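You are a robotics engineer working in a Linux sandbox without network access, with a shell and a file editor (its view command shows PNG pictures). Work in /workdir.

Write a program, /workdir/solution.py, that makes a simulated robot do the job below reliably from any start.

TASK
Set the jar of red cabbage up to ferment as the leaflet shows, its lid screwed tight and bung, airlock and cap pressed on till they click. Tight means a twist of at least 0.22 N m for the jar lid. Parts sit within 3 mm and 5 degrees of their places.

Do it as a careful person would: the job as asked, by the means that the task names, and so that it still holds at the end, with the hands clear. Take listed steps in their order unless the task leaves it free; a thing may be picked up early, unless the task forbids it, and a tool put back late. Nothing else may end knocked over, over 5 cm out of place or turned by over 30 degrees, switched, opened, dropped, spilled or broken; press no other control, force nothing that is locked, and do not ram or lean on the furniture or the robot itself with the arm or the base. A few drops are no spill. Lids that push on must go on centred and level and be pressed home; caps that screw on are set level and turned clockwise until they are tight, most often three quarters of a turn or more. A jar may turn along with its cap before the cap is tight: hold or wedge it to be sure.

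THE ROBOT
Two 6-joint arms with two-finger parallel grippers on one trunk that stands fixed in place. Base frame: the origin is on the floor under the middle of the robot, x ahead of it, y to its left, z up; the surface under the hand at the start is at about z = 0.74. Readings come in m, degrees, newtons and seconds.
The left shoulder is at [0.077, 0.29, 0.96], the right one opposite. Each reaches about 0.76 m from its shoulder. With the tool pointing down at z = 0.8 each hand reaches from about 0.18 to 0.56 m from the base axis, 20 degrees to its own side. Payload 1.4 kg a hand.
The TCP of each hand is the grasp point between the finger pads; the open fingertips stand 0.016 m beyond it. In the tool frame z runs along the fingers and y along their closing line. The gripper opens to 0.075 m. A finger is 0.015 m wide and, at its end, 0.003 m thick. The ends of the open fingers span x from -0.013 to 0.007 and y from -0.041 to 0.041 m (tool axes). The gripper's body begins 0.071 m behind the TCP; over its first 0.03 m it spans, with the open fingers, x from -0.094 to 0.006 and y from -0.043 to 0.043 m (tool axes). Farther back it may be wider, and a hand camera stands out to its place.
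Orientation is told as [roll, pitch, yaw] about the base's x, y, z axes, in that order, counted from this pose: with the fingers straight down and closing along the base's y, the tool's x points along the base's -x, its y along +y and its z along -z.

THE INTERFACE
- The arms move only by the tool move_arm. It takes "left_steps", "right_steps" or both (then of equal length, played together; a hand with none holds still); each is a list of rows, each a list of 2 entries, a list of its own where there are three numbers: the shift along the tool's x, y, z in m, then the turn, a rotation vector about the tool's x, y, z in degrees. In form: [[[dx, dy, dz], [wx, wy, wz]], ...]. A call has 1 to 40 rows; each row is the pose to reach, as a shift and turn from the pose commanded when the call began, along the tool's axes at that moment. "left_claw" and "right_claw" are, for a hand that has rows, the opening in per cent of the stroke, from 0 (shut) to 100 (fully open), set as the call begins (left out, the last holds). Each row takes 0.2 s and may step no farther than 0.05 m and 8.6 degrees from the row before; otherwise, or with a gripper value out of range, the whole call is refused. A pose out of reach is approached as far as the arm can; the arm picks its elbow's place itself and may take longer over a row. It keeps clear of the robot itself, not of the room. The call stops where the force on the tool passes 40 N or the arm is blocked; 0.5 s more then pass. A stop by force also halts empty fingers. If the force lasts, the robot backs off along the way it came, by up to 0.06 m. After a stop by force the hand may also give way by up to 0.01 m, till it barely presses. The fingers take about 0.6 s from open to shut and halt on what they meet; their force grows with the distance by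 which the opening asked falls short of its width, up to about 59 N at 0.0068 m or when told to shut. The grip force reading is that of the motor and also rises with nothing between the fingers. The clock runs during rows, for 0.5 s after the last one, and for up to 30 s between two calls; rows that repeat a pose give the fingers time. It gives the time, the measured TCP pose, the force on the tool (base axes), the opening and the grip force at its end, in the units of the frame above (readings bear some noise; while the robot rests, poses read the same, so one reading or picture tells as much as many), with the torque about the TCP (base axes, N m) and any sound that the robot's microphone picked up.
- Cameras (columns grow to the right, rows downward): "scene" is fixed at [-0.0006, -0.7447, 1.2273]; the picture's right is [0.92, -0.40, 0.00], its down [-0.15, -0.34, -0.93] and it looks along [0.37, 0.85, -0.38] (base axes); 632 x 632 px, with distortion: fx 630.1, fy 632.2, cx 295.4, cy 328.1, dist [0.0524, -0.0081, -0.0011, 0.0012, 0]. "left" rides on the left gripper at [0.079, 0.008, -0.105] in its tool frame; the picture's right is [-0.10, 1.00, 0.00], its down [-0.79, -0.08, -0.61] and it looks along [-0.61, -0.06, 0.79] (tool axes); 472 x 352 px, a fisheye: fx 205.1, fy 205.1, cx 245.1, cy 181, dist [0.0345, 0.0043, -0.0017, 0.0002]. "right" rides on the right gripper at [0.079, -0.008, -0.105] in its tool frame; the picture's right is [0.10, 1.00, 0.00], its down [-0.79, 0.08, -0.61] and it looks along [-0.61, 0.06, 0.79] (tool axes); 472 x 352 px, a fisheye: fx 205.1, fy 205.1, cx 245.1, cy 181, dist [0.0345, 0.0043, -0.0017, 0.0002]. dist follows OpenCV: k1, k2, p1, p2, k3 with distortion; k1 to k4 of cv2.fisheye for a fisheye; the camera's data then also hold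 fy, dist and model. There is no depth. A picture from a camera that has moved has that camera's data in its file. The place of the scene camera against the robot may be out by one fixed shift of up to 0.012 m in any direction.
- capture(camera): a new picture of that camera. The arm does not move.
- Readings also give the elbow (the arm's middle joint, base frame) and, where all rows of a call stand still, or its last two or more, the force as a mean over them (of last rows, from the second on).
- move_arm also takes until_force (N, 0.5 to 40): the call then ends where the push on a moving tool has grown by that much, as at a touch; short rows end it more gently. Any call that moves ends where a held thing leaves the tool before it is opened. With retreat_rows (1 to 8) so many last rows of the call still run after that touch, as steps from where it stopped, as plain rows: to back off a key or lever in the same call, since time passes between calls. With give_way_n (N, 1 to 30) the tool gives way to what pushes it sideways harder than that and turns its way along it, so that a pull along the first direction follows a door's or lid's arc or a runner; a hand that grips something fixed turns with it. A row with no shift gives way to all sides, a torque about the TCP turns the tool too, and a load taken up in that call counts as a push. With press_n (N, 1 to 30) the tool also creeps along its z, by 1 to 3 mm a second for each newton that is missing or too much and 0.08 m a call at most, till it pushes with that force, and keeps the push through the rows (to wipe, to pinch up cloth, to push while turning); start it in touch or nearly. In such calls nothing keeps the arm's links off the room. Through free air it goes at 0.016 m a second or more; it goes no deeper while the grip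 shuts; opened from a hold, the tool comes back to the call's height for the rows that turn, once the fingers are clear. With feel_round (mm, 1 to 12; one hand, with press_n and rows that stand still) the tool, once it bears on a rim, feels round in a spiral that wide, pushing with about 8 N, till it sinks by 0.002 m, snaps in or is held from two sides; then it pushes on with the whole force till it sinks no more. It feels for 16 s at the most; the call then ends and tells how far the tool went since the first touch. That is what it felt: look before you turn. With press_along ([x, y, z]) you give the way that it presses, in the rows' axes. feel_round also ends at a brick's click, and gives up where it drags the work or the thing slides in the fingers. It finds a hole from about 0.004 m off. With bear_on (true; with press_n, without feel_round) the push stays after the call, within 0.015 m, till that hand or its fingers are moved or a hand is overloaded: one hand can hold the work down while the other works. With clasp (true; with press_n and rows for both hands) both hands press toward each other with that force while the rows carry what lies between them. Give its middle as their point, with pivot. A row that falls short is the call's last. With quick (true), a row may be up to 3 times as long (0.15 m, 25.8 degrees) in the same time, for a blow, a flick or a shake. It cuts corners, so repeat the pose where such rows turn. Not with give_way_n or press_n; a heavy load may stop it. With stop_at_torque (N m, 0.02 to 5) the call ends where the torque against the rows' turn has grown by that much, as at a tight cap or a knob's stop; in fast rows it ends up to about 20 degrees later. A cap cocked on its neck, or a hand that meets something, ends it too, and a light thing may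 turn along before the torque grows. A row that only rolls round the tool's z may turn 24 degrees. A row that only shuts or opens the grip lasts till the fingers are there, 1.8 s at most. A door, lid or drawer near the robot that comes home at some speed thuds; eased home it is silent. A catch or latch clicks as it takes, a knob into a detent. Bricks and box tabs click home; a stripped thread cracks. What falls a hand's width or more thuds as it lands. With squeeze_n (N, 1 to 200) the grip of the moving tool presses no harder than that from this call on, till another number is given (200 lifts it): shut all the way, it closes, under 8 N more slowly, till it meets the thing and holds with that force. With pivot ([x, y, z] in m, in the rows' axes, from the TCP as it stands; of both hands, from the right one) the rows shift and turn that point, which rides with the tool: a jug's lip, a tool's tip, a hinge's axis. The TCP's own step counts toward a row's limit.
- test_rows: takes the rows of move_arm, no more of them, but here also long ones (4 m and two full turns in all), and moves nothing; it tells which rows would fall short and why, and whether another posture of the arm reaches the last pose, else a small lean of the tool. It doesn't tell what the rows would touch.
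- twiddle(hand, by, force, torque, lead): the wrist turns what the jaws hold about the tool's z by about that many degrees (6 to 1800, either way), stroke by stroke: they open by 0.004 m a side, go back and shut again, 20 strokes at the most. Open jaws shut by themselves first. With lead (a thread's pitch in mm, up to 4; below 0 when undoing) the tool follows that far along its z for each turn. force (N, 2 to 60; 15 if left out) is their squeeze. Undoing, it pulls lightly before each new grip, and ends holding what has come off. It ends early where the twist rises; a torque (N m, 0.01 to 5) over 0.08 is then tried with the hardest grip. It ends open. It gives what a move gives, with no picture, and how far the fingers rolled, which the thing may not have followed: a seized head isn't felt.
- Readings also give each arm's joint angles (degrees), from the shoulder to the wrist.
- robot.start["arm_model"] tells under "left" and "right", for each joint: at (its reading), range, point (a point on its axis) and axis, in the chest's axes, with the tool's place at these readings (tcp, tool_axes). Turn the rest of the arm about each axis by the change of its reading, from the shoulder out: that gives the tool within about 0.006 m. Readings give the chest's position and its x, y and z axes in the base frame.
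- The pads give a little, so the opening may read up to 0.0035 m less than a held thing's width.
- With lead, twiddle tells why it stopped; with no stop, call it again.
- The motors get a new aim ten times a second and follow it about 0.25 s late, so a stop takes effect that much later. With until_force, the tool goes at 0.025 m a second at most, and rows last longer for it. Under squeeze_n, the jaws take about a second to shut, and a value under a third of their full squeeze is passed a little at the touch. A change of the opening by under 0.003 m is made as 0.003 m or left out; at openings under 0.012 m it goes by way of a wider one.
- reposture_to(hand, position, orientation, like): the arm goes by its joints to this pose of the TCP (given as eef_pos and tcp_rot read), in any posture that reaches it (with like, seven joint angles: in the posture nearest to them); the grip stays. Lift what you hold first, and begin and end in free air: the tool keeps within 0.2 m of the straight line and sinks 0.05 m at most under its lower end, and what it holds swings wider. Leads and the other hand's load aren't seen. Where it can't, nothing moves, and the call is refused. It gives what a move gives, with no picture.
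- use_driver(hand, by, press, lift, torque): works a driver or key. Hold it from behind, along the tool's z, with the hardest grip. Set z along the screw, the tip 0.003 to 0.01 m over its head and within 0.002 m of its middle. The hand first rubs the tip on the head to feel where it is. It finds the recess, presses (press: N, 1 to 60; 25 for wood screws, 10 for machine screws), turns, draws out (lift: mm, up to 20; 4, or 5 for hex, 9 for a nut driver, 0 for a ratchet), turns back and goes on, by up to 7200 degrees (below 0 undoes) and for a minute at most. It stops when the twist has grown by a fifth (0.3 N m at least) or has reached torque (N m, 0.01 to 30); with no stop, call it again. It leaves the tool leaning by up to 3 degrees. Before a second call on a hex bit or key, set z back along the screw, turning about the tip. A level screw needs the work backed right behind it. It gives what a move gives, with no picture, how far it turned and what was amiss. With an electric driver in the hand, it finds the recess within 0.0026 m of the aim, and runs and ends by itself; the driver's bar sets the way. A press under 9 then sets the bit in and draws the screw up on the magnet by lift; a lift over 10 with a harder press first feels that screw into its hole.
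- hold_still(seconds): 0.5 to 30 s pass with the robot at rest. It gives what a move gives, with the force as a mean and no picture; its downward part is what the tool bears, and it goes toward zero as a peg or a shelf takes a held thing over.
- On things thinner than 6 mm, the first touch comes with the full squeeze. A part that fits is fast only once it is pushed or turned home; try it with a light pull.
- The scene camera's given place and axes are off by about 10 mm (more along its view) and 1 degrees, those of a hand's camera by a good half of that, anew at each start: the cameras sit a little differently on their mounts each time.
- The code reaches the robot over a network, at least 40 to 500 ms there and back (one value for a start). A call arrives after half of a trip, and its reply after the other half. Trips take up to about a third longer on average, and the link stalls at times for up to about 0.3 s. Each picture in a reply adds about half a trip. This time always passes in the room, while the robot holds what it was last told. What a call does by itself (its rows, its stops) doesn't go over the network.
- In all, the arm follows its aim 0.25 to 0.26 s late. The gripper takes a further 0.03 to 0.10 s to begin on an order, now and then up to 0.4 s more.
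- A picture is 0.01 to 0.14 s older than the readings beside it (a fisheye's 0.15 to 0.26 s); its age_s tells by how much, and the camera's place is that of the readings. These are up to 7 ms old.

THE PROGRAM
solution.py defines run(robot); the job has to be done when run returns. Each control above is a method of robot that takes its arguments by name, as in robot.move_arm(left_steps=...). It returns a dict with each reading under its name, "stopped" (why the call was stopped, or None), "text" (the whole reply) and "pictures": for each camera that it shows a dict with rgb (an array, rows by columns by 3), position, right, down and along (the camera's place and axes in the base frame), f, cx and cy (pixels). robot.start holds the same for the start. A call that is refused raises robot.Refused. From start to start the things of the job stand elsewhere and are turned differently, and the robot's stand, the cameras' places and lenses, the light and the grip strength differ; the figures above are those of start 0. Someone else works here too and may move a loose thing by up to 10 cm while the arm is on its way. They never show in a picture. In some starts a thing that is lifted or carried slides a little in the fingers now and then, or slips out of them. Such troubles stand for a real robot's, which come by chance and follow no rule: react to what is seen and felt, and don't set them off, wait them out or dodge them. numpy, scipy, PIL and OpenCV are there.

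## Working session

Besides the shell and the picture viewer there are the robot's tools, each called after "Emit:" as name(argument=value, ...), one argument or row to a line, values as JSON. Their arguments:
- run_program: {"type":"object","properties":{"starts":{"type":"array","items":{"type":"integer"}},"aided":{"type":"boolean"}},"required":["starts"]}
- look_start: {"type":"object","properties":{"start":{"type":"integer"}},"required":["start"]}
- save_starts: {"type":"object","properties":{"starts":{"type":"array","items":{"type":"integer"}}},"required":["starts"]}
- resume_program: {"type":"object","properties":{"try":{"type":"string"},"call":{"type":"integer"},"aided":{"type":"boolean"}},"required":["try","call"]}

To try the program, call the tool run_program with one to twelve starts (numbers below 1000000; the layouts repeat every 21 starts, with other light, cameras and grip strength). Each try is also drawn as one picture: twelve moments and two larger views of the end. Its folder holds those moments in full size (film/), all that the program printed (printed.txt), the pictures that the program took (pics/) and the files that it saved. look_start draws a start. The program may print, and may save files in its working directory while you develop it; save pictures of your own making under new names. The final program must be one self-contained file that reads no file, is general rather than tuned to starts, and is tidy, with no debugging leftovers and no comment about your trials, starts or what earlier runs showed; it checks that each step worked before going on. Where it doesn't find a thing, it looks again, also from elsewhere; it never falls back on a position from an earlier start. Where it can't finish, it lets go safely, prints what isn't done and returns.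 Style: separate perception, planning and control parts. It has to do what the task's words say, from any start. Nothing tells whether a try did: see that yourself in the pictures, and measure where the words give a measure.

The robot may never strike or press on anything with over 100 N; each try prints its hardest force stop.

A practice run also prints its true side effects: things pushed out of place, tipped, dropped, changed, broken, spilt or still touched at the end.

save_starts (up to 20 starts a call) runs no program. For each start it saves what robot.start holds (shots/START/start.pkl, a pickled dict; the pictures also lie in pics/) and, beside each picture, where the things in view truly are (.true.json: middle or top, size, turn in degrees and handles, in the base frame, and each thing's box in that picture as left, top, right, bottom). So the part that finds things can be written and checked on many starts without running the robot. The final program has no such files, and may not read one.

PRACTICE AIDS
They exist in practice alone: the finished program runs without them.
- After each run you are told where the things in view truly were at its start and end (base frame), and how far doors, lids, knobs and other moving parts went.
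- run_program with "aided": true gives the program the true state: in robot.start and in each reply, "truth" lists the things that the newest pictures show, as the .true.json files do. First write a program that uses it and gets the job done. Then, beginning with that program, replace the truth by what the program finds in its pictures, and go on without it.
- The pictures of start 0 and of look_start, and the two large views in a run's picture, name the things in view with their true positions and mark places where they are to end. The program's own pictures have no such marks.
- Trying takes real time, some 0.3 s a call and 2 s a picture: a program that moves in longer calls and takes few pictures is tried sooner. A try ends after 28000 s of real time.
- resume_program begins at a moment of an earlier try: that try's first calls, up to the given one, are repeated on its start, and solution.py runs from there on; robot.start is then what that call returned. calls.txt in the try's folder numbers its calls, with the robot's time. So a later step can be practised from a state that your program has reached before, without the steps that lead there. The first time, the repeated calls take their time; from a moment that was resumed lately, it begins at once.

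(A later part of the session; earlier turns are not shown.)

```bash
cd /workdir && cat src/28_survey* src/30_planning*
```

```text
PARTS = ("grid", "weight 1", "weight 2", "lid", "bung", "airlock", "float", "cap")
MAP_STEP = 0.01
MAP_X, MAP_Y = np.meshgrid(np.arange(0.0, 1.1, MAP_STEP), np.arange(-0.8, 0.8, MAP_STEP), indexing="ij")
LEAFLET_WIDTH, LEAFLET_HEIGHT, LEAFLET_LEAN = 0.42, 0.265, 0.53


def best_places(sightings, count, radius):
    """The places on the table that most pictures agree on, from one list of blobs for each picture."""
    places = np.array([blob.place[:2] for blobs in sightings for blob in blobs]).reshape(-1, 2)
    votes = np.array([np.exp(-np.log(blob.size / 0.9) ** 2 / 0.15) for blobs in sightings for blob in blobs])
    found = []
    while len(found) < count and len(places):
        closeness = np.exp(-((places[:, None] - places) ** 2).sum(2) / radius ** 2) * votes
        best = closeness[np.argmax(closeness.sum(1))]
        if best.sum() < 1.2:
            break
        found.append(best @ places / best.sum())
        keep = np.linalg.norm(places - found[-1], axis=1) > min(1.5 * radius, 0.07)
        places, votes = places[keep], votes[keep]
    return found


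def build_map(world, moments):
    """Find the things that stand on the table, and calibrate the arms with them."""
    views = [view for moment in moments for view in moment.views.values()]
    names = [name for name in ("jar", "stand") + PARTS if name != "airlock"]
    for radius, tolerances in ((0.05, (25, 10, 4)), (0.02, (6, 3))):
        for moment in moments:
            world.aim_views(moment)
        blobs = {kind: {view: find_blobs(view, kind) for view in views} for kind in map(blob_kind, names)}
        world.things = {}
        for kind, sightings in blobs.items():
            group = [name for name in names if blob_kind(name) == kind]
            for name, place in zip(group, best_places(sightings.values(), len(group), radius)):
                world.put(name, standing(place), spread(50, 0.2, 0.1))

        def measure(moment, camera, local, tolerance):
            view, terms = moment.views[camera], {}
            for name, T in local.items():
                expected = view.pixels_of(carry(T, UP * blob_height(blob_kind(name))))
                pixels = [blob.pixel for blob in blobs[blob_kind(name)][view]]
                if pixels:
                    pixel = min(pixels, key=lambda p: np.linalg.norm(p - expected))
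                    terms[name] = blob_equations(view, name, pixel, tolerance * view.focal[0] / 205)
            return terms

        world.absorb(moments, measure, tolerances, keep=False)
    world.observe(moments)
    world.leaflet = find_leaflet(views)
    world.free_table = table_map(views)


def find_on_table(world, name, views):
    """The resting pose of a thing that best fits the patches of its colour; None if none does."""
    kind = blob_kind(name)
    taken = [middle_of(thing.kind, thing.pose)[:2] for other, thing in world.things.items()
             if other != name and thing.holder is None and thing.kind in LOOKALIKES.get(kind, ())]
    sightings = {view: [blob for blob in find_blobs(view, kind, 0.45, 1.7)
                        if all(length(blob.place[:2] - place) > 0.035 for place in taken)] for view in views}
    best, found = 0.45, None
    for place in best_places(sightings.values(), 2, 0.02):
        patches = [(view, blob) for view, blobs in sightings.items() for blob in blobs
                   if length(blob.place[:2] - place) < 0.025]
        patches = sorted(patches, key=lambda patch: -patch[1].region.sum())[:5]
        for T, likelihood in resting_poses(kind, place) if patches else ():
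            T, score = match_patches(kind, T, patches)
            if score * likelihood > best:
                best, found = score * likelihood, T
    return found


LOOKALIKES = {"airlock": ("weight", "grid"), "weight": ("weight",), "grid": ("airlock",), "lid": ("jar",)}


def resting_poses(kind, place):
    """The ways in which a thing may rest at a place, each with a weight for how likely it is."""
    if kind != "airlock":
        yield standing(place), 1.0
    if kind in ("bung", "airlock", "lid"):
        yield pose(rot_x(np.pi), np.r_[place, TABLE_Z + height_of(kind)]), 0.93
    if kind in ("bung", "airlock", "float", "cap", "weight"):
        for yaw in np.arange(0, 360 if len(SHAPES[kind]) > 1 else 180, 12) * DEG:
            yield lying(kind, place, yaw), 1.0 if kind == "airlock" else 0.93


def match_patches(kind, T, patches):
    """Slide a pose over the table till its silhouettes lie on the patches; also how well they then agree."""
    shifts, height = [], TABLE_Z + blob_height(kind)
    for view, blob in patches:
        rows, columns = np.nonzero(silhouette(view, kind, T))
        if len(rows):
            shifts.append(blob.place - view.on_plane([columns.mean(), rows.mean()], height))
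    T = shifted(T, np.median(shifts, 0))
    shapes = [(silhouette(view, kind, T) & ~view.robot, blob.region) for view, blob in patches]
    return T, np.mean([(shape & region).sum() / (shape | region).sum() for shape, region in shapes])


def map_layer(view, image, z):
    return view.sample(image, view.project(np.dstack([MAP_X, MAP_Y, np.full(MAP_X.shape, z)])))


def table_map(views):
    """For each cell of the map, whether it is table top."""
    table = sum(map_layer(view, view.table, TABLE_Z) for view in views)
    other = sum(map_layer(view, ~view.table & ~view.robot, TABLE_Z) for view in views)
    return table > 0.5 * other + 0.5


def find_leaflet(views):
    """Pose of the middle of the leaflet's lower edge, with x pointing to its back; None if it isn't seen."""
    papers = [cv2.morphologyEx(view.mask("paper").astype(np.uint8), cv2.MORPH_OPEN, np.ones((3, 3))) > 0
              for view in views]
    layers = {}
    for height in (-0.02, 0.015, 0.07, 0.13, 0.19, 0.245):
        votes = [map_layer(view, paper, TABLE_Z + height) - map_layer(view, view.table, TABLE_Z + height)
                 for view, paper in zip(views, papers)]
        layers[height] = (np.mean(votes, 0) * np.sign(height)).astype(np.float32)
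    best = (0.0, None)
    along = np.linspace(-0.5, 0.5, 40) * (LEAFLET_WIDTH - 0.02)
    for yaw in np.arange(-90, 91, 3) * DEG:
        score = 0
        for height, layer in layers.items():
            face = np.c_[np.full(40, height * LEAFLET_LEAN), along] @ rot_z(yaw)[:2, :2].T
            kernel = np.zeros((61, 61), np.float32)
            np.add.at(kernel, tuple(np.round(face / MAP_STEP).astype(int).T + 30), 1 / 40)
            score = score + cv2.filter2D(layer, -1, kernel, borderType=cv2.BORDER_CONSTANT)
        cell = np.unravel_index(np.argmax(score), score.shape)
        if score[cell] > best[0]:
            best = (score[cell], pose(rot_z(yaw), (MAP_X[cell], MAP_Y[cell], TABLE_Z)))
    return best[1]


# =============================================================================
# Planning: clearances, grasps and paths
# =============================================================================

# Spheres in the tool (x, y, z, radius) that cover a finger, with y counted from its pad, and the hand.
FINGER_SPHERES = MM * np.array([
    (4, 1.5, 13, 3), (-3, 1.5, 13, 3), (3, 2.5, 3, 4), (-12, 2, 3, 4), (2, 4, -10, 5), (-10, 3, -10, 5),
    (-22, 2, -10, 5), (0, 7, -24, 8), (-15, 5, -24, 8), (-32, 3, -24, 8), (-3, 11, -40, 13),
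    (-22, 8, -40, 12), (-42, 5, -38, 11), (-60, 4, -42, 11), (-80, 3, -48, 11), (-4, 13, -54, 16),
    (-30, 10, -54, 15), (-55, 6, -54, 13)])
HAND_SPHERES = MM * np.array(
    [(x, y, -76, 22) for x in (-10, -44, -78) for y in (-28, 0, 28)]
    + [(-44, 0, z, 38) for z in (-105, -140, -175)]
    + [(88, -8, -117, 25), (88, 8, -117, 25), (55, 0, -125, 15), (20, 0, -125, 15)])
LINK_RADII = MM * np.array([50, 50, 55, 55, 50, 50, 50, 50, 45, 45])

BEAM = (np.array([-0.10, -0.485, 0.83]), np.array([0.16, 0.485, 0.90]))
NECK_RADIUS, JAR_HEIGHT = 0.043, 0.15
TRANSIT_GAP = 0.02

# The point of the tool that is put on a thing's axis.
GRASP_POINT = np.array([0.001, 0.0, 0.008])

# How a thing is gripped: height of the grasp, width there, squeeze (N).
Grip = namedtuple("Grip", "height width squeeze")
GRIPS = {
    "grid": Grip(0.036, 0.011, 25), "weight": Grip(0.0135, 0.054, 30),
    "lid": Grip(0.029, 0.046, 40), "bung": Grip(0.0275, 0.028, 25),
    "airlock": Grip(0.055, 0.034, 25), "float": Grip(0.033, 0.022, 15),
    "cap": Grip(0.0135, 0.042, 20),
}

HEADINGS = np.arange(-180, 180, 10) * DEG
TILTS = np.arange(-140, 141, 5) * DEG
ROLLS = np.array([0, -10, 10, -18, 18, -24, 24, -28, 28, -32, 32]) * DEG


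def is_upright(T):
    return T[2, 2] > 0.8


def is_lying(T):
    return abs(T[2, 2]) < 0.8


def open_width(kind, T):
    return GRIPS[kind].width + 2 * (0.005 if is_lying(T) else 0.008)


def hand_on(kind, heading, tilt):
    """Pose of the tool, in a thing's own axes, that grips it with this heading and tilt."""
    R = hand_rotation(heading, tilt)
    return pose(R, UP * GRIPS[kind].height - R @ GRASP_POINT)


def robot_spheres(world, side, q, opening, load=np.zeros((0, 4))):
    """Centres and radii of spheres that cover an arm, its hand and what that holds."""
    finger = FINGER_SPHERES + [0, opening / 2, 0, 0]
    spheres = np.vstack([finger, finger * [1, -1, 1, 1], HAND_SPHERES, load])
    tool = world.tool(side, q)
    hand = spheres[:, :3] @ np.swapaxes(tool[..., :3, :3], -1, -2) + tool[..., None, :3, 3]
    _, points, axes = arm_chain(side, q + world.joint_errors(side, q))
    _, shoulder, elbow, wrist, palm, _ = np.moveaxis(points + world.errors[side][10:13], -2, 0)
    links = ([shoulder + share * (elbow - shoulder) for share in (0.5, 0.75, 1)]
             + [elbow + share * (wrist - elbow) for share in (0.25, 0.5, 0.75, 1)]
             + [(wrist + palm) / 2, palm, palm + 0.062 * axes[..., 4, :]])
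    return np.concatenate([hand, np.stack(links, -2)], -2), np.r_[spheres[:, 3], LINK_RADII]


def load_spheres(kind, T):
    """Small spheres on the rims of a thing at pose T."""
    points = np.vstack([rim_points(radius, z, 10)[0] for radius, bottom, top in SHAPES[kind] for z in (bottom, top)])
    return np.c_[carry(T, points), np.full(len(points), 1 * MM)]


def ring_distance(points, inner, outer, bottom, top):
    radius = np.hypot(points[..., 0], points[..., 1])
    across = np.maximum(inner - radius, radius - outer)
    along = np.maximum(bottom - points[..., 2], points[..., 2] - top)
    return np.hypot(np.maximum(across, 0), np.maximum(along, 0)) + np.minimum(np.maximum(across, along), 0)


def solid_rings(kind):
    if kind == "jar":
        return [(NECK_RADIUS, radius_of("jar"), 0.0, JAR_HEIGHT), (-1, NECK_RADIUS, 0.0, height_of("cabbage"))]
    if kind == "stand":
        return [(-1, 0.042, 0.0, height_of("stand"))]
    return [(-1, radius, bottom, top) for radius, bottom, top in SHAPES[kind]]


class Room:
    """What one arm has to keep clear of. moved gives things other poses; None takes them away."""

    def __init__(self, world, side, opening, q=None, moved=None, laden=True):
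        self.world, self.side, self.opening, self.margin = world, side, opening, 0.0
        poses = {name: thing.pose for name, thing in world.things.items() if thing.holder is None}
        poses.update(moved or {})
        self.solids = [(inverse(T), solid_rings(world.things[name].kind))
                       for name, T in poses.items() if T is not None]
        self.load = np.vstack([np.zeros((0, 4))] + [load_spheres(thing.kind, thing.pose)
                              for thing in world.things.values() if laden and thing.holder == side])
        other = other_side(side)
        self.other_arm = robot_spheres(world, other, PARKED[other] if q is None else q[other], STROKE)

    def clearance(self, q):
        """The least gap between the arm and the room for each row of joint readings."""
        centres, radii = robot_spheres(self.world, self.side, np.atleast_2d(q), self.opening, self.load)
        gaps = [centres[..., 2] - TABLE_Z, length(centres - np.clip(centres, *BEAM))]
        for back, rings in self.solids:
            local = carry(back, centres)
            gaps += [ring_distance(local, *ring) for ring in rings]
        for base in ARM_BASE.values():
            gaps.append(ring_distance(centres - base, -1, 0.06, -0.07, 0.03))
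        if self.world.leaflet is not None:
            x, y, z = np.moveaxis(carry(inverse(self.world.leaflet), centres), -1, 0)
            gaps.append(np.max([(LEAFLET_LEAN * z - x) / np.hypot(1, LEAFLET_LEAN), x - 0.2,
                                np.abs(y) - LEAFLET_WIDTH / 2, z - LEAFLET_HEIGHT], 0) - 0.012)
        gap = (np.min(gaps, 0) - radii).min(-1)
        others, other_radii = self.other_arm
        near = length(centres - others.mean(0)).min(-1) < 0.45
        apart = length(centres[near][:, ::2, None] - others[::2]) - radii[::2, None] - other_radii[::2]
        gap[near] = np.minimum(gap[near], apart.min((1, 2), initial=1) - 0.03)
        return gap - self.margin

    def strain(self, T, lifts=(0.0,)):
        """How awkward each tool pose is, also when raised by each lift; infinite if it can't be had."""
        flat = T.reshape(-1, 4, 4)
        cost = np.zeros(len(flat))
        for lift in lifts:
            rows = np.flatnonzero(np.isfinite(cost))
            q = self.world.joints_for(self.side, shifted(flat[rows], lift * UP))
            slack, gap = joint_room(q), np.zeros(len(rows))
            if (slack > 0).any():
                gap[slack > 0] = self.clearance(q[slack > 0])
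            each = (np.exp(-np.maximum(slack, 0) / (5 * DEG)) + np.exp(-np.maximum(gap, 0) / (2 * MM))
                    + 0.15 * q[:, 4] ** 2 + 0.04 * q[:, 5] ** 2)
            cost[rows] = np.where(gap > 0, np.maximum(cost[rows], each), np.inf)
        return cost.reshape(T.shape[:-2])


def grasp_options(kind, T):
    """Tool poses that grip a thing at T, one row for each of the TILTS.

    A lying thing may also be taken from somewhat aside, with less depth to stay clear of the table.
    """
    if not is_lying(T):
        return T @ hand_on(kind, HEADINGS, TILTS[:, None])
    rolls = np.r_[ROLLS, ROLLS]
    headings = heading_of(T[2, :2]) + rolls + np.repeat([0, np.pi], len(ROLLS))
    return T @ hand_on(kind, headings, TILTS[:, None]) @ pose(p=np.outer(-0.007 * np.abs(rolls), UP))


def pick_lift(kind, T):
    """How far over its grasp the hand stops to look at a thing."""
    return 0.035 + (height_of(kind) - GRIPS[kind].height if is_upright(T) else radius_of(kind))


def pick_strains(world, side, name, T):
    """For each of the TILTS, the easiest way to pick a thing from T or put it there, and its strain."""
    kind = world.things[name].kind
    options = grasp_options(kind, T)
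    lift = pick_lift(kind, T)
    room = Room(world, side, open_width(kind, T), moved={name: T}, laden=False)
    strain = room.strain(options, (0, lift / 3, lift)) + 4 * options[..., 2, 1] ** 2
    best = strain.argmin(1)
    return options[np.arange(len(best)), best], strain.min(1)


def place_strains(world, side, name, seat, lifts):
    """For each of the TILTS, the strain of bringing a thing to its seat with the best heading."""
    kind = world.things[name].kind
    room = Room(world, side, GRIPS[kind].width + 2 * RELEASE_PLAY, moved={name: None}, laden=False)
    return room.strain(grasp_options(kind, seat), lifts).min(1) + 0.25 * np.minimum(np.abs(TILTS), 1.2) ** 2


RELEASE_PLAY = 0.003
Pick = namedtuple("Pick", "side hand relay")


def plan_pick(world, name, seat, lifts, sides=SIDES):
    """How to pick a thing up so that it can go to its seat, if need be by way of a place on the table."""
    here = world.things[name].pose
    picks = {side: pick_strains(world, side, name, here) for side in sides}
    places = {side: place_strains(world, side, name, seat, lifts) for side in SIDES}
    best, plan = np.inf, None
    for side, (hands, strain) in picks.items():
        total = strain + places[side]
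        if total.min() < best:
            best, plan = total.min(), Pick(side, hands[total.argmin()], None)
    if best < RELAY_STRAIN or not any(np.isfinite(strain).any() for _, strain in picks.values()):
        return plan
    for spot in relay_spots(world, name):
        there = {side: pick_strains(world, side, name, spot)[1] for side in SIDES}
        onward = min((there[side] + places[side]).min() for side in SIDES)
        for side, (hands, strain) in picks.items():
            first = strain + there[side] + 0.25 * np.minimum(np.abs(TILTS), 1.2) ** 2
            if 0.3 * first.min() + onward + RELAY_COST < best:
                best, plan = 0.3 * first.min() + onward + RELAY_COST, Pick(side, hands[first.argmin()], spot)
    return plan


RELAY_STRAIN, RELAY_COST = 1.8, 0.6


def footprint(kind):
    return 0.07 if kind == "jar" else 0.05 if kind == "stand" else np.hypot(radius_of(kind), height_of(kind) / 2)


def elbow_room(world, name, places):
    """The gap that a thing would leave to its nearest neighbour at each place."""
    gaps = [length(places - middle_of(thing.kind, thing.pose)[:2]) - footprint(thing.kind)
            for other, thing in world.things.items() if other != name and thing.holder is None]
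    return np.min(gaps, 0) - footprint(world.things[name].kind)


def free_places(world, name):
    """Places on the table's middle, the roomiest first, where a thing can be put down for a while."""
    top = cv2.morphologyEx(world.free_table.astype(np.uint8), cv2.MORPH_CLOSE, np.ones((15, 15), np.uint8))
    cells = np.dstack([MAP_X, MAP_Y])
    room = np.minimum(cv2.distanceTransform(top, cv2.DIST_L2, 5) * MAP_STEP - 0.06, elbow_room(world, name, cells))
    room[(MAP_X < 0.24) | (MAP_X > 0.56) | (np.abs(MAP_Y) > 0.4)] = 0
    places = []
    while len(places) < 10 and room.max() > 0.015:
        places.append(cells[np.unravel_index(room.argmax(), room.shape)])
        room[length(cells - places[-1]) < 0.07] = 0
    return places


def relay_spots(world, name):
    thing = world.things[name]
    for place in free_places(world, name):
        if not is_lying(thing.pose):
            yield pose(thing.pose[:3, :3], np.r_[place, thing.pose[2, 3]])
        else:
            for base in ARM_BASE.values():
                for turn in (-0.7, 0, 0.7):
                    yield lying(thing.kind, place, heading_of(place - base[:2]) + turn)


FINGERTIP = np.array([0.001, 0.0, 0.016])
Drag = namedtuple("Drag", "side hand shift")


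def drag_point(kind, T, direction):
    """A point on a thing's upper side, towards the direction in which it is to be pulled."""
    if not is_upright(T):
        return np.r_[middle_of(kind, T)[:2], 2 * middle_of(kind, T)[2] - TABLE_Z]
    radius, _, top = max(SHAPES[kind])
    return T[:3, 3] + UP * top + (0.75 if kind == "lid" else 0.55) * radius * direction


def plan_drag(world, name):
    """How the shut fingertips can pull a thing over the table into easier reach."""
    thing = world.things[name]
    middle = middle_of(thing.kind, thing.pose)
    side = min(SIDES, key=lambda side: length(middle - ARM_BASE[side]))
    outward = heading_of(middle - ARM_BASE[side])
    room = Room(world, side, 0.0, moved={name: None})
    turn, tilt, roll = np.meshgrid(np.arange(-15, 16, 15), np.arange(30, 76, 3), np.arange(-115, 116, 10))
    R = (hand_rotation(outward + turn * DEG, tilt * DEG) @ rot_z(roll * DEG)).reshape(-1, 3, 3)
    best, plan = np.inf, None
    for aside in np.arange(-60, 61, 15) * DEG:
        direction = -rot_z(outward + aside)[:, 0]
        hands = pose(R, drag_point(thing.kind, thing.pose, direction) + 5 * MM * UP - R @ FINGERTIP)
        strain = room.strain(hands, (0, 0.03))
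        for distance in np.arange(0.02, 0.085, 0.01):
            shift = distance * direction
            if elbow_room(world, name, (middle + shift)[:2]) < min(elbow_room(world, name, middle[:2]), 0.01):
                break
            strain = np.maximum(strain, room.strain(shifted(hands, shift)))
            cost = strain.min() + 40 * length(middle + shift - ARM_BASE[side])
            if cost < best:
                best, plan = cost, Drag(side, shifted(hands[strain.argmin()], -5 * MM * UP), shift)
    return plan


def plan_place(room, in_hand, seat, lifts):
    """The easiest tool pose that puts a held thing on its seat, turned any way about its axis."""
    spins = np.arange(-180, 180, 2 if is_lying(seat) else 5) * DEG
    options = seat @ pose(rot_z(spins)) @ inverse(in_hand)
    strain = room.strain(options, lifts) + 3 * np.abs(options[:, 2, 1])
    return options[strain.argmin()] if np.isfinite(strain.min()) else None


def plan_stroke(room, lid):
    """Tilt and first and last heading of the hand for a long, easy clockwise stroke on the lid's knob."""
    outward = heading_of(lid[:3, 3] - ARM_BASE[room.side])
    headings, tilts = outward + np.arange(-90, 91, 5) * DEG, np.arange(0, 66, 5) * DEG
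    strain = room.strain(standing(lid[:2, 3], lid[2, 3]) @ hand_on("lid", headings, tilts[:, None]), (0, 0.016))
    best, plan = 0.0, None
    for tilt, row in zip(tilts, strain):
        for count in range(4, 26):
            worst = np.lib.stride_tricks.sliding_window_view(row, count + 1).max(1)
            merit = count / (1 + worst.min() + tilt ** 2) ** 2
            if merit > best:
                best, plan = merit, (tilt, headings[worst.argmin() + count], headings[worst.argmin()])
    return plan


def plan_view(room, point, across=None):
    """A tool pose from which the hand's camera sees a point from close by, at right angles to across."""
    distance, heading, dip, bearing = np.meshgrid((0.17, 0.21, 0.26, 0.32, 0.4), HEADINGS,
                                                  np.array([5, 20, 35]) * DEG, np.array([10, 25]) * DEG)
    sight = hand_rotation(heading, np.pi / 2 - dip)[..., 2]
    R = hand_rotation(heading, np.pi / 2 - dip - bearing)
    options = pose(R, point - distance[..., None] * sight - R @ room.world.mounts[room.side][:3, 3])
    room.margin = 0.03
    cost = room.strain(options) + 6 * distance + 2 * (dip - 20 * DEG) ** 2
    room.margin = 0.0
    if across is not None:
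        cost += 2 * np.cos(heading - across) ** 2
    return options.reshape(-1, 4, 4)[cost.argmin()] if np.isfinite(cost.min()) else None


def joint_line(start, goal, step):
    count = max(1, int(np.ceil(np.abs(goal - start).max() / step)))
    return start + np.outer(np.arange(1, count + 1) / count, goal - start)


def plan_path(room, start, goal):
    """Corners of a clear path in joint space, the goal included; None if none is found."""
    ends = np.array([start, goal])
    end_gaps, end_tools = room.clearance(ends), room.world.tool(room.side, ends)

    def is_clear(a, b):
        q = joint_line(a, b, 1.5 * DEG)
        away = length(forward(room.side, q)[:, None, :3, 3] - forward(room.side, ends)[:, :3, 3])
        needed = np.minimum((end_gaps - 2 * MM + 0.15 * away).min(1), TRANSIT_GAP)
        return np.all(room.clearance(q) > needed)

    if is_clear(start, goal):
        return [goal]
    random = np.random.default_rng(0)
    raised = [room.world.joints_for(room.side, shifted(end_tools, UP * lift)) for lift in (0.03, 0.06, 0.12, 0.2)]
    for count, scatter in ((150, 0.15), (400, 0.4)):
        between = start + random.uniform(-0.1, 1.1, (count, 1)) * (goal - start)
        nodes = np.vstack(raised + [between + random.normal(0, scatter, (count, 6))])
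        nodes = nodes[joint_room(nodes) > 0]
        nodes = np.vstack([ends, nodes[room.clearance(nodes) > TRANSIT_GAP]])
        costs = length((nodes[:, None] - nodes) * [1.5, 1.5, 1.2, 0.8, 0.6, 0.3]) + 0.1
        checked = set()
        for _ in range(300):
            previous = dijkstra(costs, indices=1, return_predecessors=True)[1]
            if previous[0] < 0:
                break
            route = [0]
            while route[-1] != 1:
                route.append(previous[route[-1]])
            for a, b in set(zip(route, route[1:])) - checked:
                checked.add((a, b))
                if not is_clear(nodes[a], nodes[b]):
                    costs[a, b] = costs[b, a] = 0
            if all(costs[a, b] for a, b in zip(route, route[1:])):
                return list(nodes[route[1:]])
    return None
```

```bash
cd /workdir && cat src/40_control* ; cat dev/build.py dev/full.py dev/res.py dev/harness.py
```

```text
# =============================================================================
# Control: moving, gripping and looking
# =============================================================================


class Trouble(Exception):
    """Something did not go as planned; the step may be tried anew."""


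def read_pose(reply, side):
    R = Rotation.from_euler("xyz", reply[side + "_tcp_rot"], degrees=True).as_matrix()
    return pose(R @ FINGERS_DOWN, reply[side + "_eef_pos"])


def as_row(T):
    return [T[:3, 3].tolist(), (rot_vector(T[:3, :3]) / DEG).tolist()]


STILL = as_row(np.eye(4))

# How far each joint gives under a torque (rad per N m): in its motor, which is read, and beyond it.
MOTOR_GIVE = np.array([0.1, 0.1, 0.1, 4.0, 4.0, 5.0]) * DEG
LINK_GIVE = np.array([0.04, 0.05, 0.18, 0.4, 0.8, 0.5]) * DEG


class Rig:
    """The robot's arms and cameras. The tool poses that it takes and gives are true ones, as estimated."""

    def __init__(self, robot, world):
        self.robot, self.world = robot, world
        self.opening = dict.fromkeys(SIDES, STROKE)
        self.white, self.sounds = {}, ""
        self._note(robot.start)
        self.given_mounts = {side: inverse(self.read[side]) @ View(robot.start["pictures"][side]).given_pose
                             for side in SIDES}

    def _note(self, reply):
        self.reply = reply
        self.sounds += str(reply.get("heard") or "")
        self.read = {side: read_pose(reply, side) for side in SIDES}
        self.q = {side: solve_joints(side, self.read[side]) for side in SIDES}

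    def tool(self, side):
        return self.world.tool(side, self.q[side])

    def pose_of(self, name):
        return self.world.pose_of(name, self.q)

    def width(self, side):
        return self.reply[side + "_grip_width"]

    def force(self, side):
        return np.array(self.reply.get(side + "_mean force", self.reply[side + "_force"]))

    def room(self, side, **options):
        return Room(self.world, side, max(self.opening[side], self.width(side)), self.q, **options)

    def moment_of(self, pictures):
        views = {}
        for camera, picture in pictures.items():
            view = views[camera] = View(picture)
            if camera in SIDES:
                self.read[camera] = view.given_pose @ inverse(self.given_mounts[camera])
                self.q[camera] = solve_joints(camera, self.read[camera])
            white = view.table_colour()
            if white is not None:
                self.white[camera] = white
            view.balance(self.white.get(camera, np.array([200.0, 190.0, 165.0])))
        return Moment(dict(self.q), views)

    def capture(self, *cameras):
        return self.moment_of({camera: self.robot.capture(camera=camera)["pictures"][camera] for camera in cameras})

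    def command(self, side, rows, opening=None, **options):
        """One call of move_arm."""
        if opening is not None:
            self.opening[side] = opening
            options[side + "_claw"] = float(np.clip(100 * opening / STROKE, 0, 100))
        self._note(self.robot.move_arm(**{side + "_steps": rows}, **options))
        if self.reply["stopped"]:
            raise Trouble("the " + side + " arm was stopped: " + str(self.reply["stopped"]))

    def follow(self, side, path, rest=2, opening=None, **options):
        """Run through rows of joint readings and rest at the last one."""
        path = list(path) + [path[-1]] * rest
        while path:
            tools, path = forward(side, np.array(path[:40])), path[40:]
            self.command(side, [as_row(T) for T in inverse(self.read[side]) @ tools], opening, **options)
            if length(self.read[side][:3, 3] - tools[-1, :3, 3]) > 0.03:
                raise Trouble("the " + side + " arm didn't get where it should")
            opening = None

    def line(self, side, goal, step=0.012, **options):
        """Move the tool straight to a pose."""
        start = self.tool(side)
        twist = twist_between(start, goal)
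        count = int(max(length(twist[:3]) / step, length(twist[3:]) / (3 * DEG))) + 1
        poses = np.array([nudged(start, twist * (i + 1) / count) for i in range(count)])
        self.follow(side, self.world.joints_for(side, poses), **options)

    def settle(self, side, goal, tolerance=0.7 * MM, point=GRASP_POINT):
        """Move to a pose close by, and again while friction leaves a point of the tool off sideways."""
        for _ in range(4):
            self.line(side, goal)
            if length((carry(self.tool(side), point) - carry(goal, point))[:2]) < tolerance:
                break

    def travel(self, side, goal, opening=None):
        """Go to joint readings by a way that is clear of the room."""
        room = self.room(side)
        room.opening = max(room.opening, opening or 0)
        corners = plan_path(room, self.q[side], goal)
        if corners is None:
            raise Trouble("no clear way for the " + side + " arm")
        path = [self.q[side]]
        for corner in corners:
            tools = forward(side, joint_line(path[-1], corner, 1 * DEG))
            steps = np.array([twist_between(a, b) for a, b in zip(tools, tools[1:])] + [np.zeros(6)])
            fastest = max(length(steps[:, :3]).max() / 0.035, length(steps[:, 3:]).max() / (7 * DEG), 1 / 6)
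            path += list(joint_line(path[-1], corner, 1 * DEG / fastest)) + [corner]
        self.follow(side, path[1:], opening=opening)

    def go(self, side, T, opening=None):
        self.travel(side, self.world.joints_for(side, T), opening)

    def park(self, side):
        if np.abs(self.q[side] - PARKED[side]).max() > 2 * DEG:
            self.travel(side, PARKED[side])

    def lead(self, side, commanded, path, **options):
        """Like follow, but from a commanded pose that a load keeps apart from the read one; returns the new one."""
        tools = forward(side, np.array(path))
        rows = [as_row(T) for T in inverse(commanded) @ tools]
        self.command(side, rows + rows[-1:] * 2, **options)
        return tools[-1]

    def lead_to(self, side, commanded, goal):
        return self.lead(side, commanded, joint_line(solve_joints(side, commanded), goal, 3 * DEG))

    def loaded_joints(self, side, T, point, force):
        """Joints to command so that a point of the tool at T pushes straight down, and the torques per newton."""
        q = self.world.joints_for(side, T)
        torques = jacobian(side, q).T @ np.r_[-UP, np.cross(T[:3, :3] @ point, -UP)]
        return q + (MOTOR_GIVE + LINK_GIVE) * torques * force, torques

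    def press(self, side, point, most, travel):
        """Push a point of the tool straight down, ever harder, till something snaps home.

        The soft wrist is led ahead by what it will give, so that the push has no sideways part.
        Ends unloaded; returns how far the point sank.
        """
        start, commanded, idle = self.tool(side), self.read[side], self.force(side)
        torques = self.loaded_joints(side, start, point, 0)[1]
        give = torques @ ((MOTOR_GIVE + LINK_GIVE) * torques)
        sunk, force, felt, aside = 0.0, 0.0, np.zeros(3), np.zeros(3)
        while not self.snapped() and felt[2] < most and force < most + 8 and sunk < travel:
            force += min(2.5, (3 * MM if force < 2 else 8 * MM) / give)
            goal = self.loaded_joints(side, shifted(start, aside - sunk * UP), point, force)[0]
            commanded = self.lead_to(side, commanded, goal)
            felt = self.force(side) - idle
            bent = LINK_GIVE * torques * np.clip(felt[2], 0, force)
            depth = (carry(start, point) - carry(self.world.tool(side, self.q[side] - bent), point))[2]
            force, sunk = max(force - (depth - sunk) / give, 0), depth
            excess = max(length(felt[:2]) - 2 - 0.05 * force, 0)
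            aside[:2] = np.clip(aside[:2] + 0.4 * MM * excess * unit(felt[:2]), -4 * MM, 4 * MM)
        self.lead_to(side, commanded, self.world.joints_for(side, shifted(start, aside - sunk * UP)))
        return sunk

    def snapped(self):
        return "snap" in self.sounds or "click" in self.sounds

    def shut(self, side, squeeze):
        self.command(side, [STILL] * 3, 0.0, squeeze_n=squeeze)
        return self.width(side)

    def open(self, side, opening):
        self.command(side, [STILL] * 2, opening)


import glob,sys
def source(): return ''.join(open(f).read() for f in sorted(glob.glob('/workdir/src/*.py'))).rstrip()+'\n'
if __name__=='__main__':
    s=source()
    open('/workdir/dev/sol.py','w').write(s)
    if len(sys.argv)>1 and sys.argv[1]=='final': open('/workdir/solution.py','w').write(s)
    elif len(sys.argv)>1: open('/workdir/solution.py','w').write(s+'\n\n'+open('/workdir/dev/harness.py').read()+''.join(open(f).read() for f in sys.argv[2:]))
def steps(job):
    job.survey();job.spy.say('lost',job.lost);checkpoint(job,'survey')
    for name in PARTS:
        job.spy.say('=====',name)
        job.complete(name);job.spy.say('=====',compare(job,name));checkpoint(job,name.replace(' ',''))
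    for s in SIDES: job.rig.park(s)
def run(robot): guarded(fresh(robot),steps)
def steps(job):
    for name in PARTS[PARTS.index(FROM):]:
        job.spy.say('=====',name)
        job.complete(name);job.spy.say('=====',compare(job,name));checkpoint(job,name.replace(' ',''))
    for s in SIDES: job.rig.park(s)
def run(robot): guarded(restore(robot,STATE),steps)
# ---------------------------------------------------------------- dev harness
import pickle as _pk, sys as _sys, traceback as _tb, time as _time
np.set_printoptions(precision=1,suppress=True,linewidth=200)
_NM={'pickle weight':'weight','jar lid':'lid','rubber bung':'bung','airlock float':'float','airlock cap':'cap','pickling jar':'jar','pressing grid':'grid','airlock':'airlock','airlock stand':'stand','leaflet':'leaflet'}
class Spy:
    def __init__(s,robot):
        s._r=robot;s.start=robot.start;s.Refused=robot.Refused;s.n=0;s.log=[('start',{},robot.start)];s.f=open('trace.txt','w');s.truth=robot.start.get('truth');s.looks=[]
    def say(s,*a):
        print(*a,file=s.f,flush=True)
    def __getattr__(s,name):
        fn=getattr(s._r,name)
        def call(**kw):
            r=fn(**kw);s.n+=1;s.log.append((name,kw,r));s.truth=r.get('truth',s.truth)
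            if name=='capture': s.say('#%d capture %s'%(s.n,kw['camera']));return r
            sd='left' if 'left_steps' in kw or kw.get('hand')=='left' else 'right'
            rows=kw.get(sd+'_steps');o={k:(np.round(v,2).tolist() if not isinstance(v,str) else v) for k,v in kw.items() if not k.endswith('_steps')}
            extra={k:v for k,v in r.items() if not k.startswith(('left','right','chest')) and k not in('t','text','pictures','truth','stopped')}
            s.say('#%d t%.0f %s %s n%d d%s %s -> p%s F%s M%s w%.1f g%.0f %s %s'%(s.n,r['t'],name[:4],sd[0],len(rows or []),np.array(rows[-1][0])*1000 if rows else '',o or '',np.array(r[sd+'_eef_pos'])*1000,np.array(r.get(sd+'_mean force',r[sd+'_force'])),r[sd+'_ft_torque'],r[sd+'_grip_width']*1000,r[sd+'_grasp_force'],'STOP '+str(r['stopped']) if r['stopped'] else '',extra or ''))
            return r
        return call
    def close(s):
        _pk.dump(s.log,open('log.pkl','wb'));_pk.dump(s.looks,open('looks.pkl','wb'))
def state_of(job):
    w=job.world
    d={k:v for k,v in w.__dict__.items() if k!='things'}
    d['things']={n:dict(t.__dict__) for n,t in w.things.items()}
    return _pk.loads(_pk.dumps(dict(world=d,rig={k:v for k,v in job.rig.__dict__.items() if k in('opening','white','given_mounts')},job={k:v for k,v in job.__dict__.items() if k not in('world','rig','first','spy')})))
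def world_from(d,w=None):
    w=w or World();w.__dict__.update(_pk.loads(_pk.dumps(d)));th=w.things;w.things={}
    for n,x in th.items():
        t=Thing(x['kind'],x['pose']);t.__dict__.update(x);w.things[n]=t
    return w
def checkpoint(job,tag):
    _pk.dump(state_of(job),open('state_%s.pkl'%tag,'wb'));job.spy.say('== checkpoint',tag,job.spy.n)
def restore(robot,path):
    st=_pk.load(open('/workdir/runs/'+path,'rb'));spy=Spy(robot)
    pics=_pk.load(open('/workdir/shots/0/start.pkl','rb'))['pictures']
    spy.start=dict(robot.start,pictures=pics)
    job=Job(spy);job.spy=spy;job.lost=set();world_from(st['world'],job.world);job.rig.__dict__.update(st['rig']);job.__dict__.update(st['job']);job.rig._note(robot.start)
    return job
def fresh(robot):
    spy=Spy(robot);job=Job(spy);job.spy=spy;return job
def true_of(job,name):
    if not job.spy.truth or name not in job.world.things: return None
    k=job.world.things[name].kind;m=middle_of(k,job.rig.pose_of(name))
    c=[x for x in job.spy.truth if _NM.get(x['name'])==k]
    return min(c,key=lambda x:np.linalg.norm(np.array(x['centre'])-m)) if c else None
def compare(job,name,ref='jar'):
    a,b=true_of(job,name),true_of(job,ref)
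    if a is None or b is None: return name+' no truth'
    T=job.rig.pose_of(name);est=(middle_of(job.world.things[name].kind,T)-job.rig.pose_of(ref)[:3,3])*1000
    tr=(np.array(a['centre'])-np.r_[b['centre'][:2],b['foot_top_z'][0]])*1000
    return '%s true%s tilt%s est%s tilt%.1f err%s'%(name,tr,a['tilt'],est,angle_between(T[:3,2],UP)/DEG,est-tr)
_observe=World.observe
def _spy_observe(self,moments,*a,**k):
    job=_JOB[0]
    if job is None or len(moments)>1: return _observe(self,moments,*a,**k)
    before=state_of(job)['world'];r=_observe(self,moments,*a,**k);m=moments[0]
    job.spy.looks.append(dict(n=job.spy.n,q=m.q,cams=list(m.views),white=dict(job.rig.white),before=before,after=state_of(job)['world']))
    job.spy.say('   seen',' '.join('%s.%s:%d/%d'%(c[0],n.replace('weight ','w') if k!='cabbage' else 'cab',v[1],v[0]) for (c,n,k),v in m.counts.items() if v[0]>15))
    for n,t in self.things.items():
        if t.holder: job.spy.say('   held',compare(job,n),'inhand',carry(t.pose,UP*GRIPS[t.kind].height)*1000,'sd',self.doubt(n)[:3]*1000)
    return r
World.observe=_spy_observe
_JOB=[None]
def guarded(job,fn):
    _JOB[0]=job
    try: fn(job)
    except Exception: _tb.print_exc(file=_sys.stdout)
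    finally: job.spy.close()

_print=print
def print(*a,**k):
    _print(*a,**k)
    if _JOB[0] is not None and 'file' not in k: _JOB[0].spy.say('!!',*a)
```

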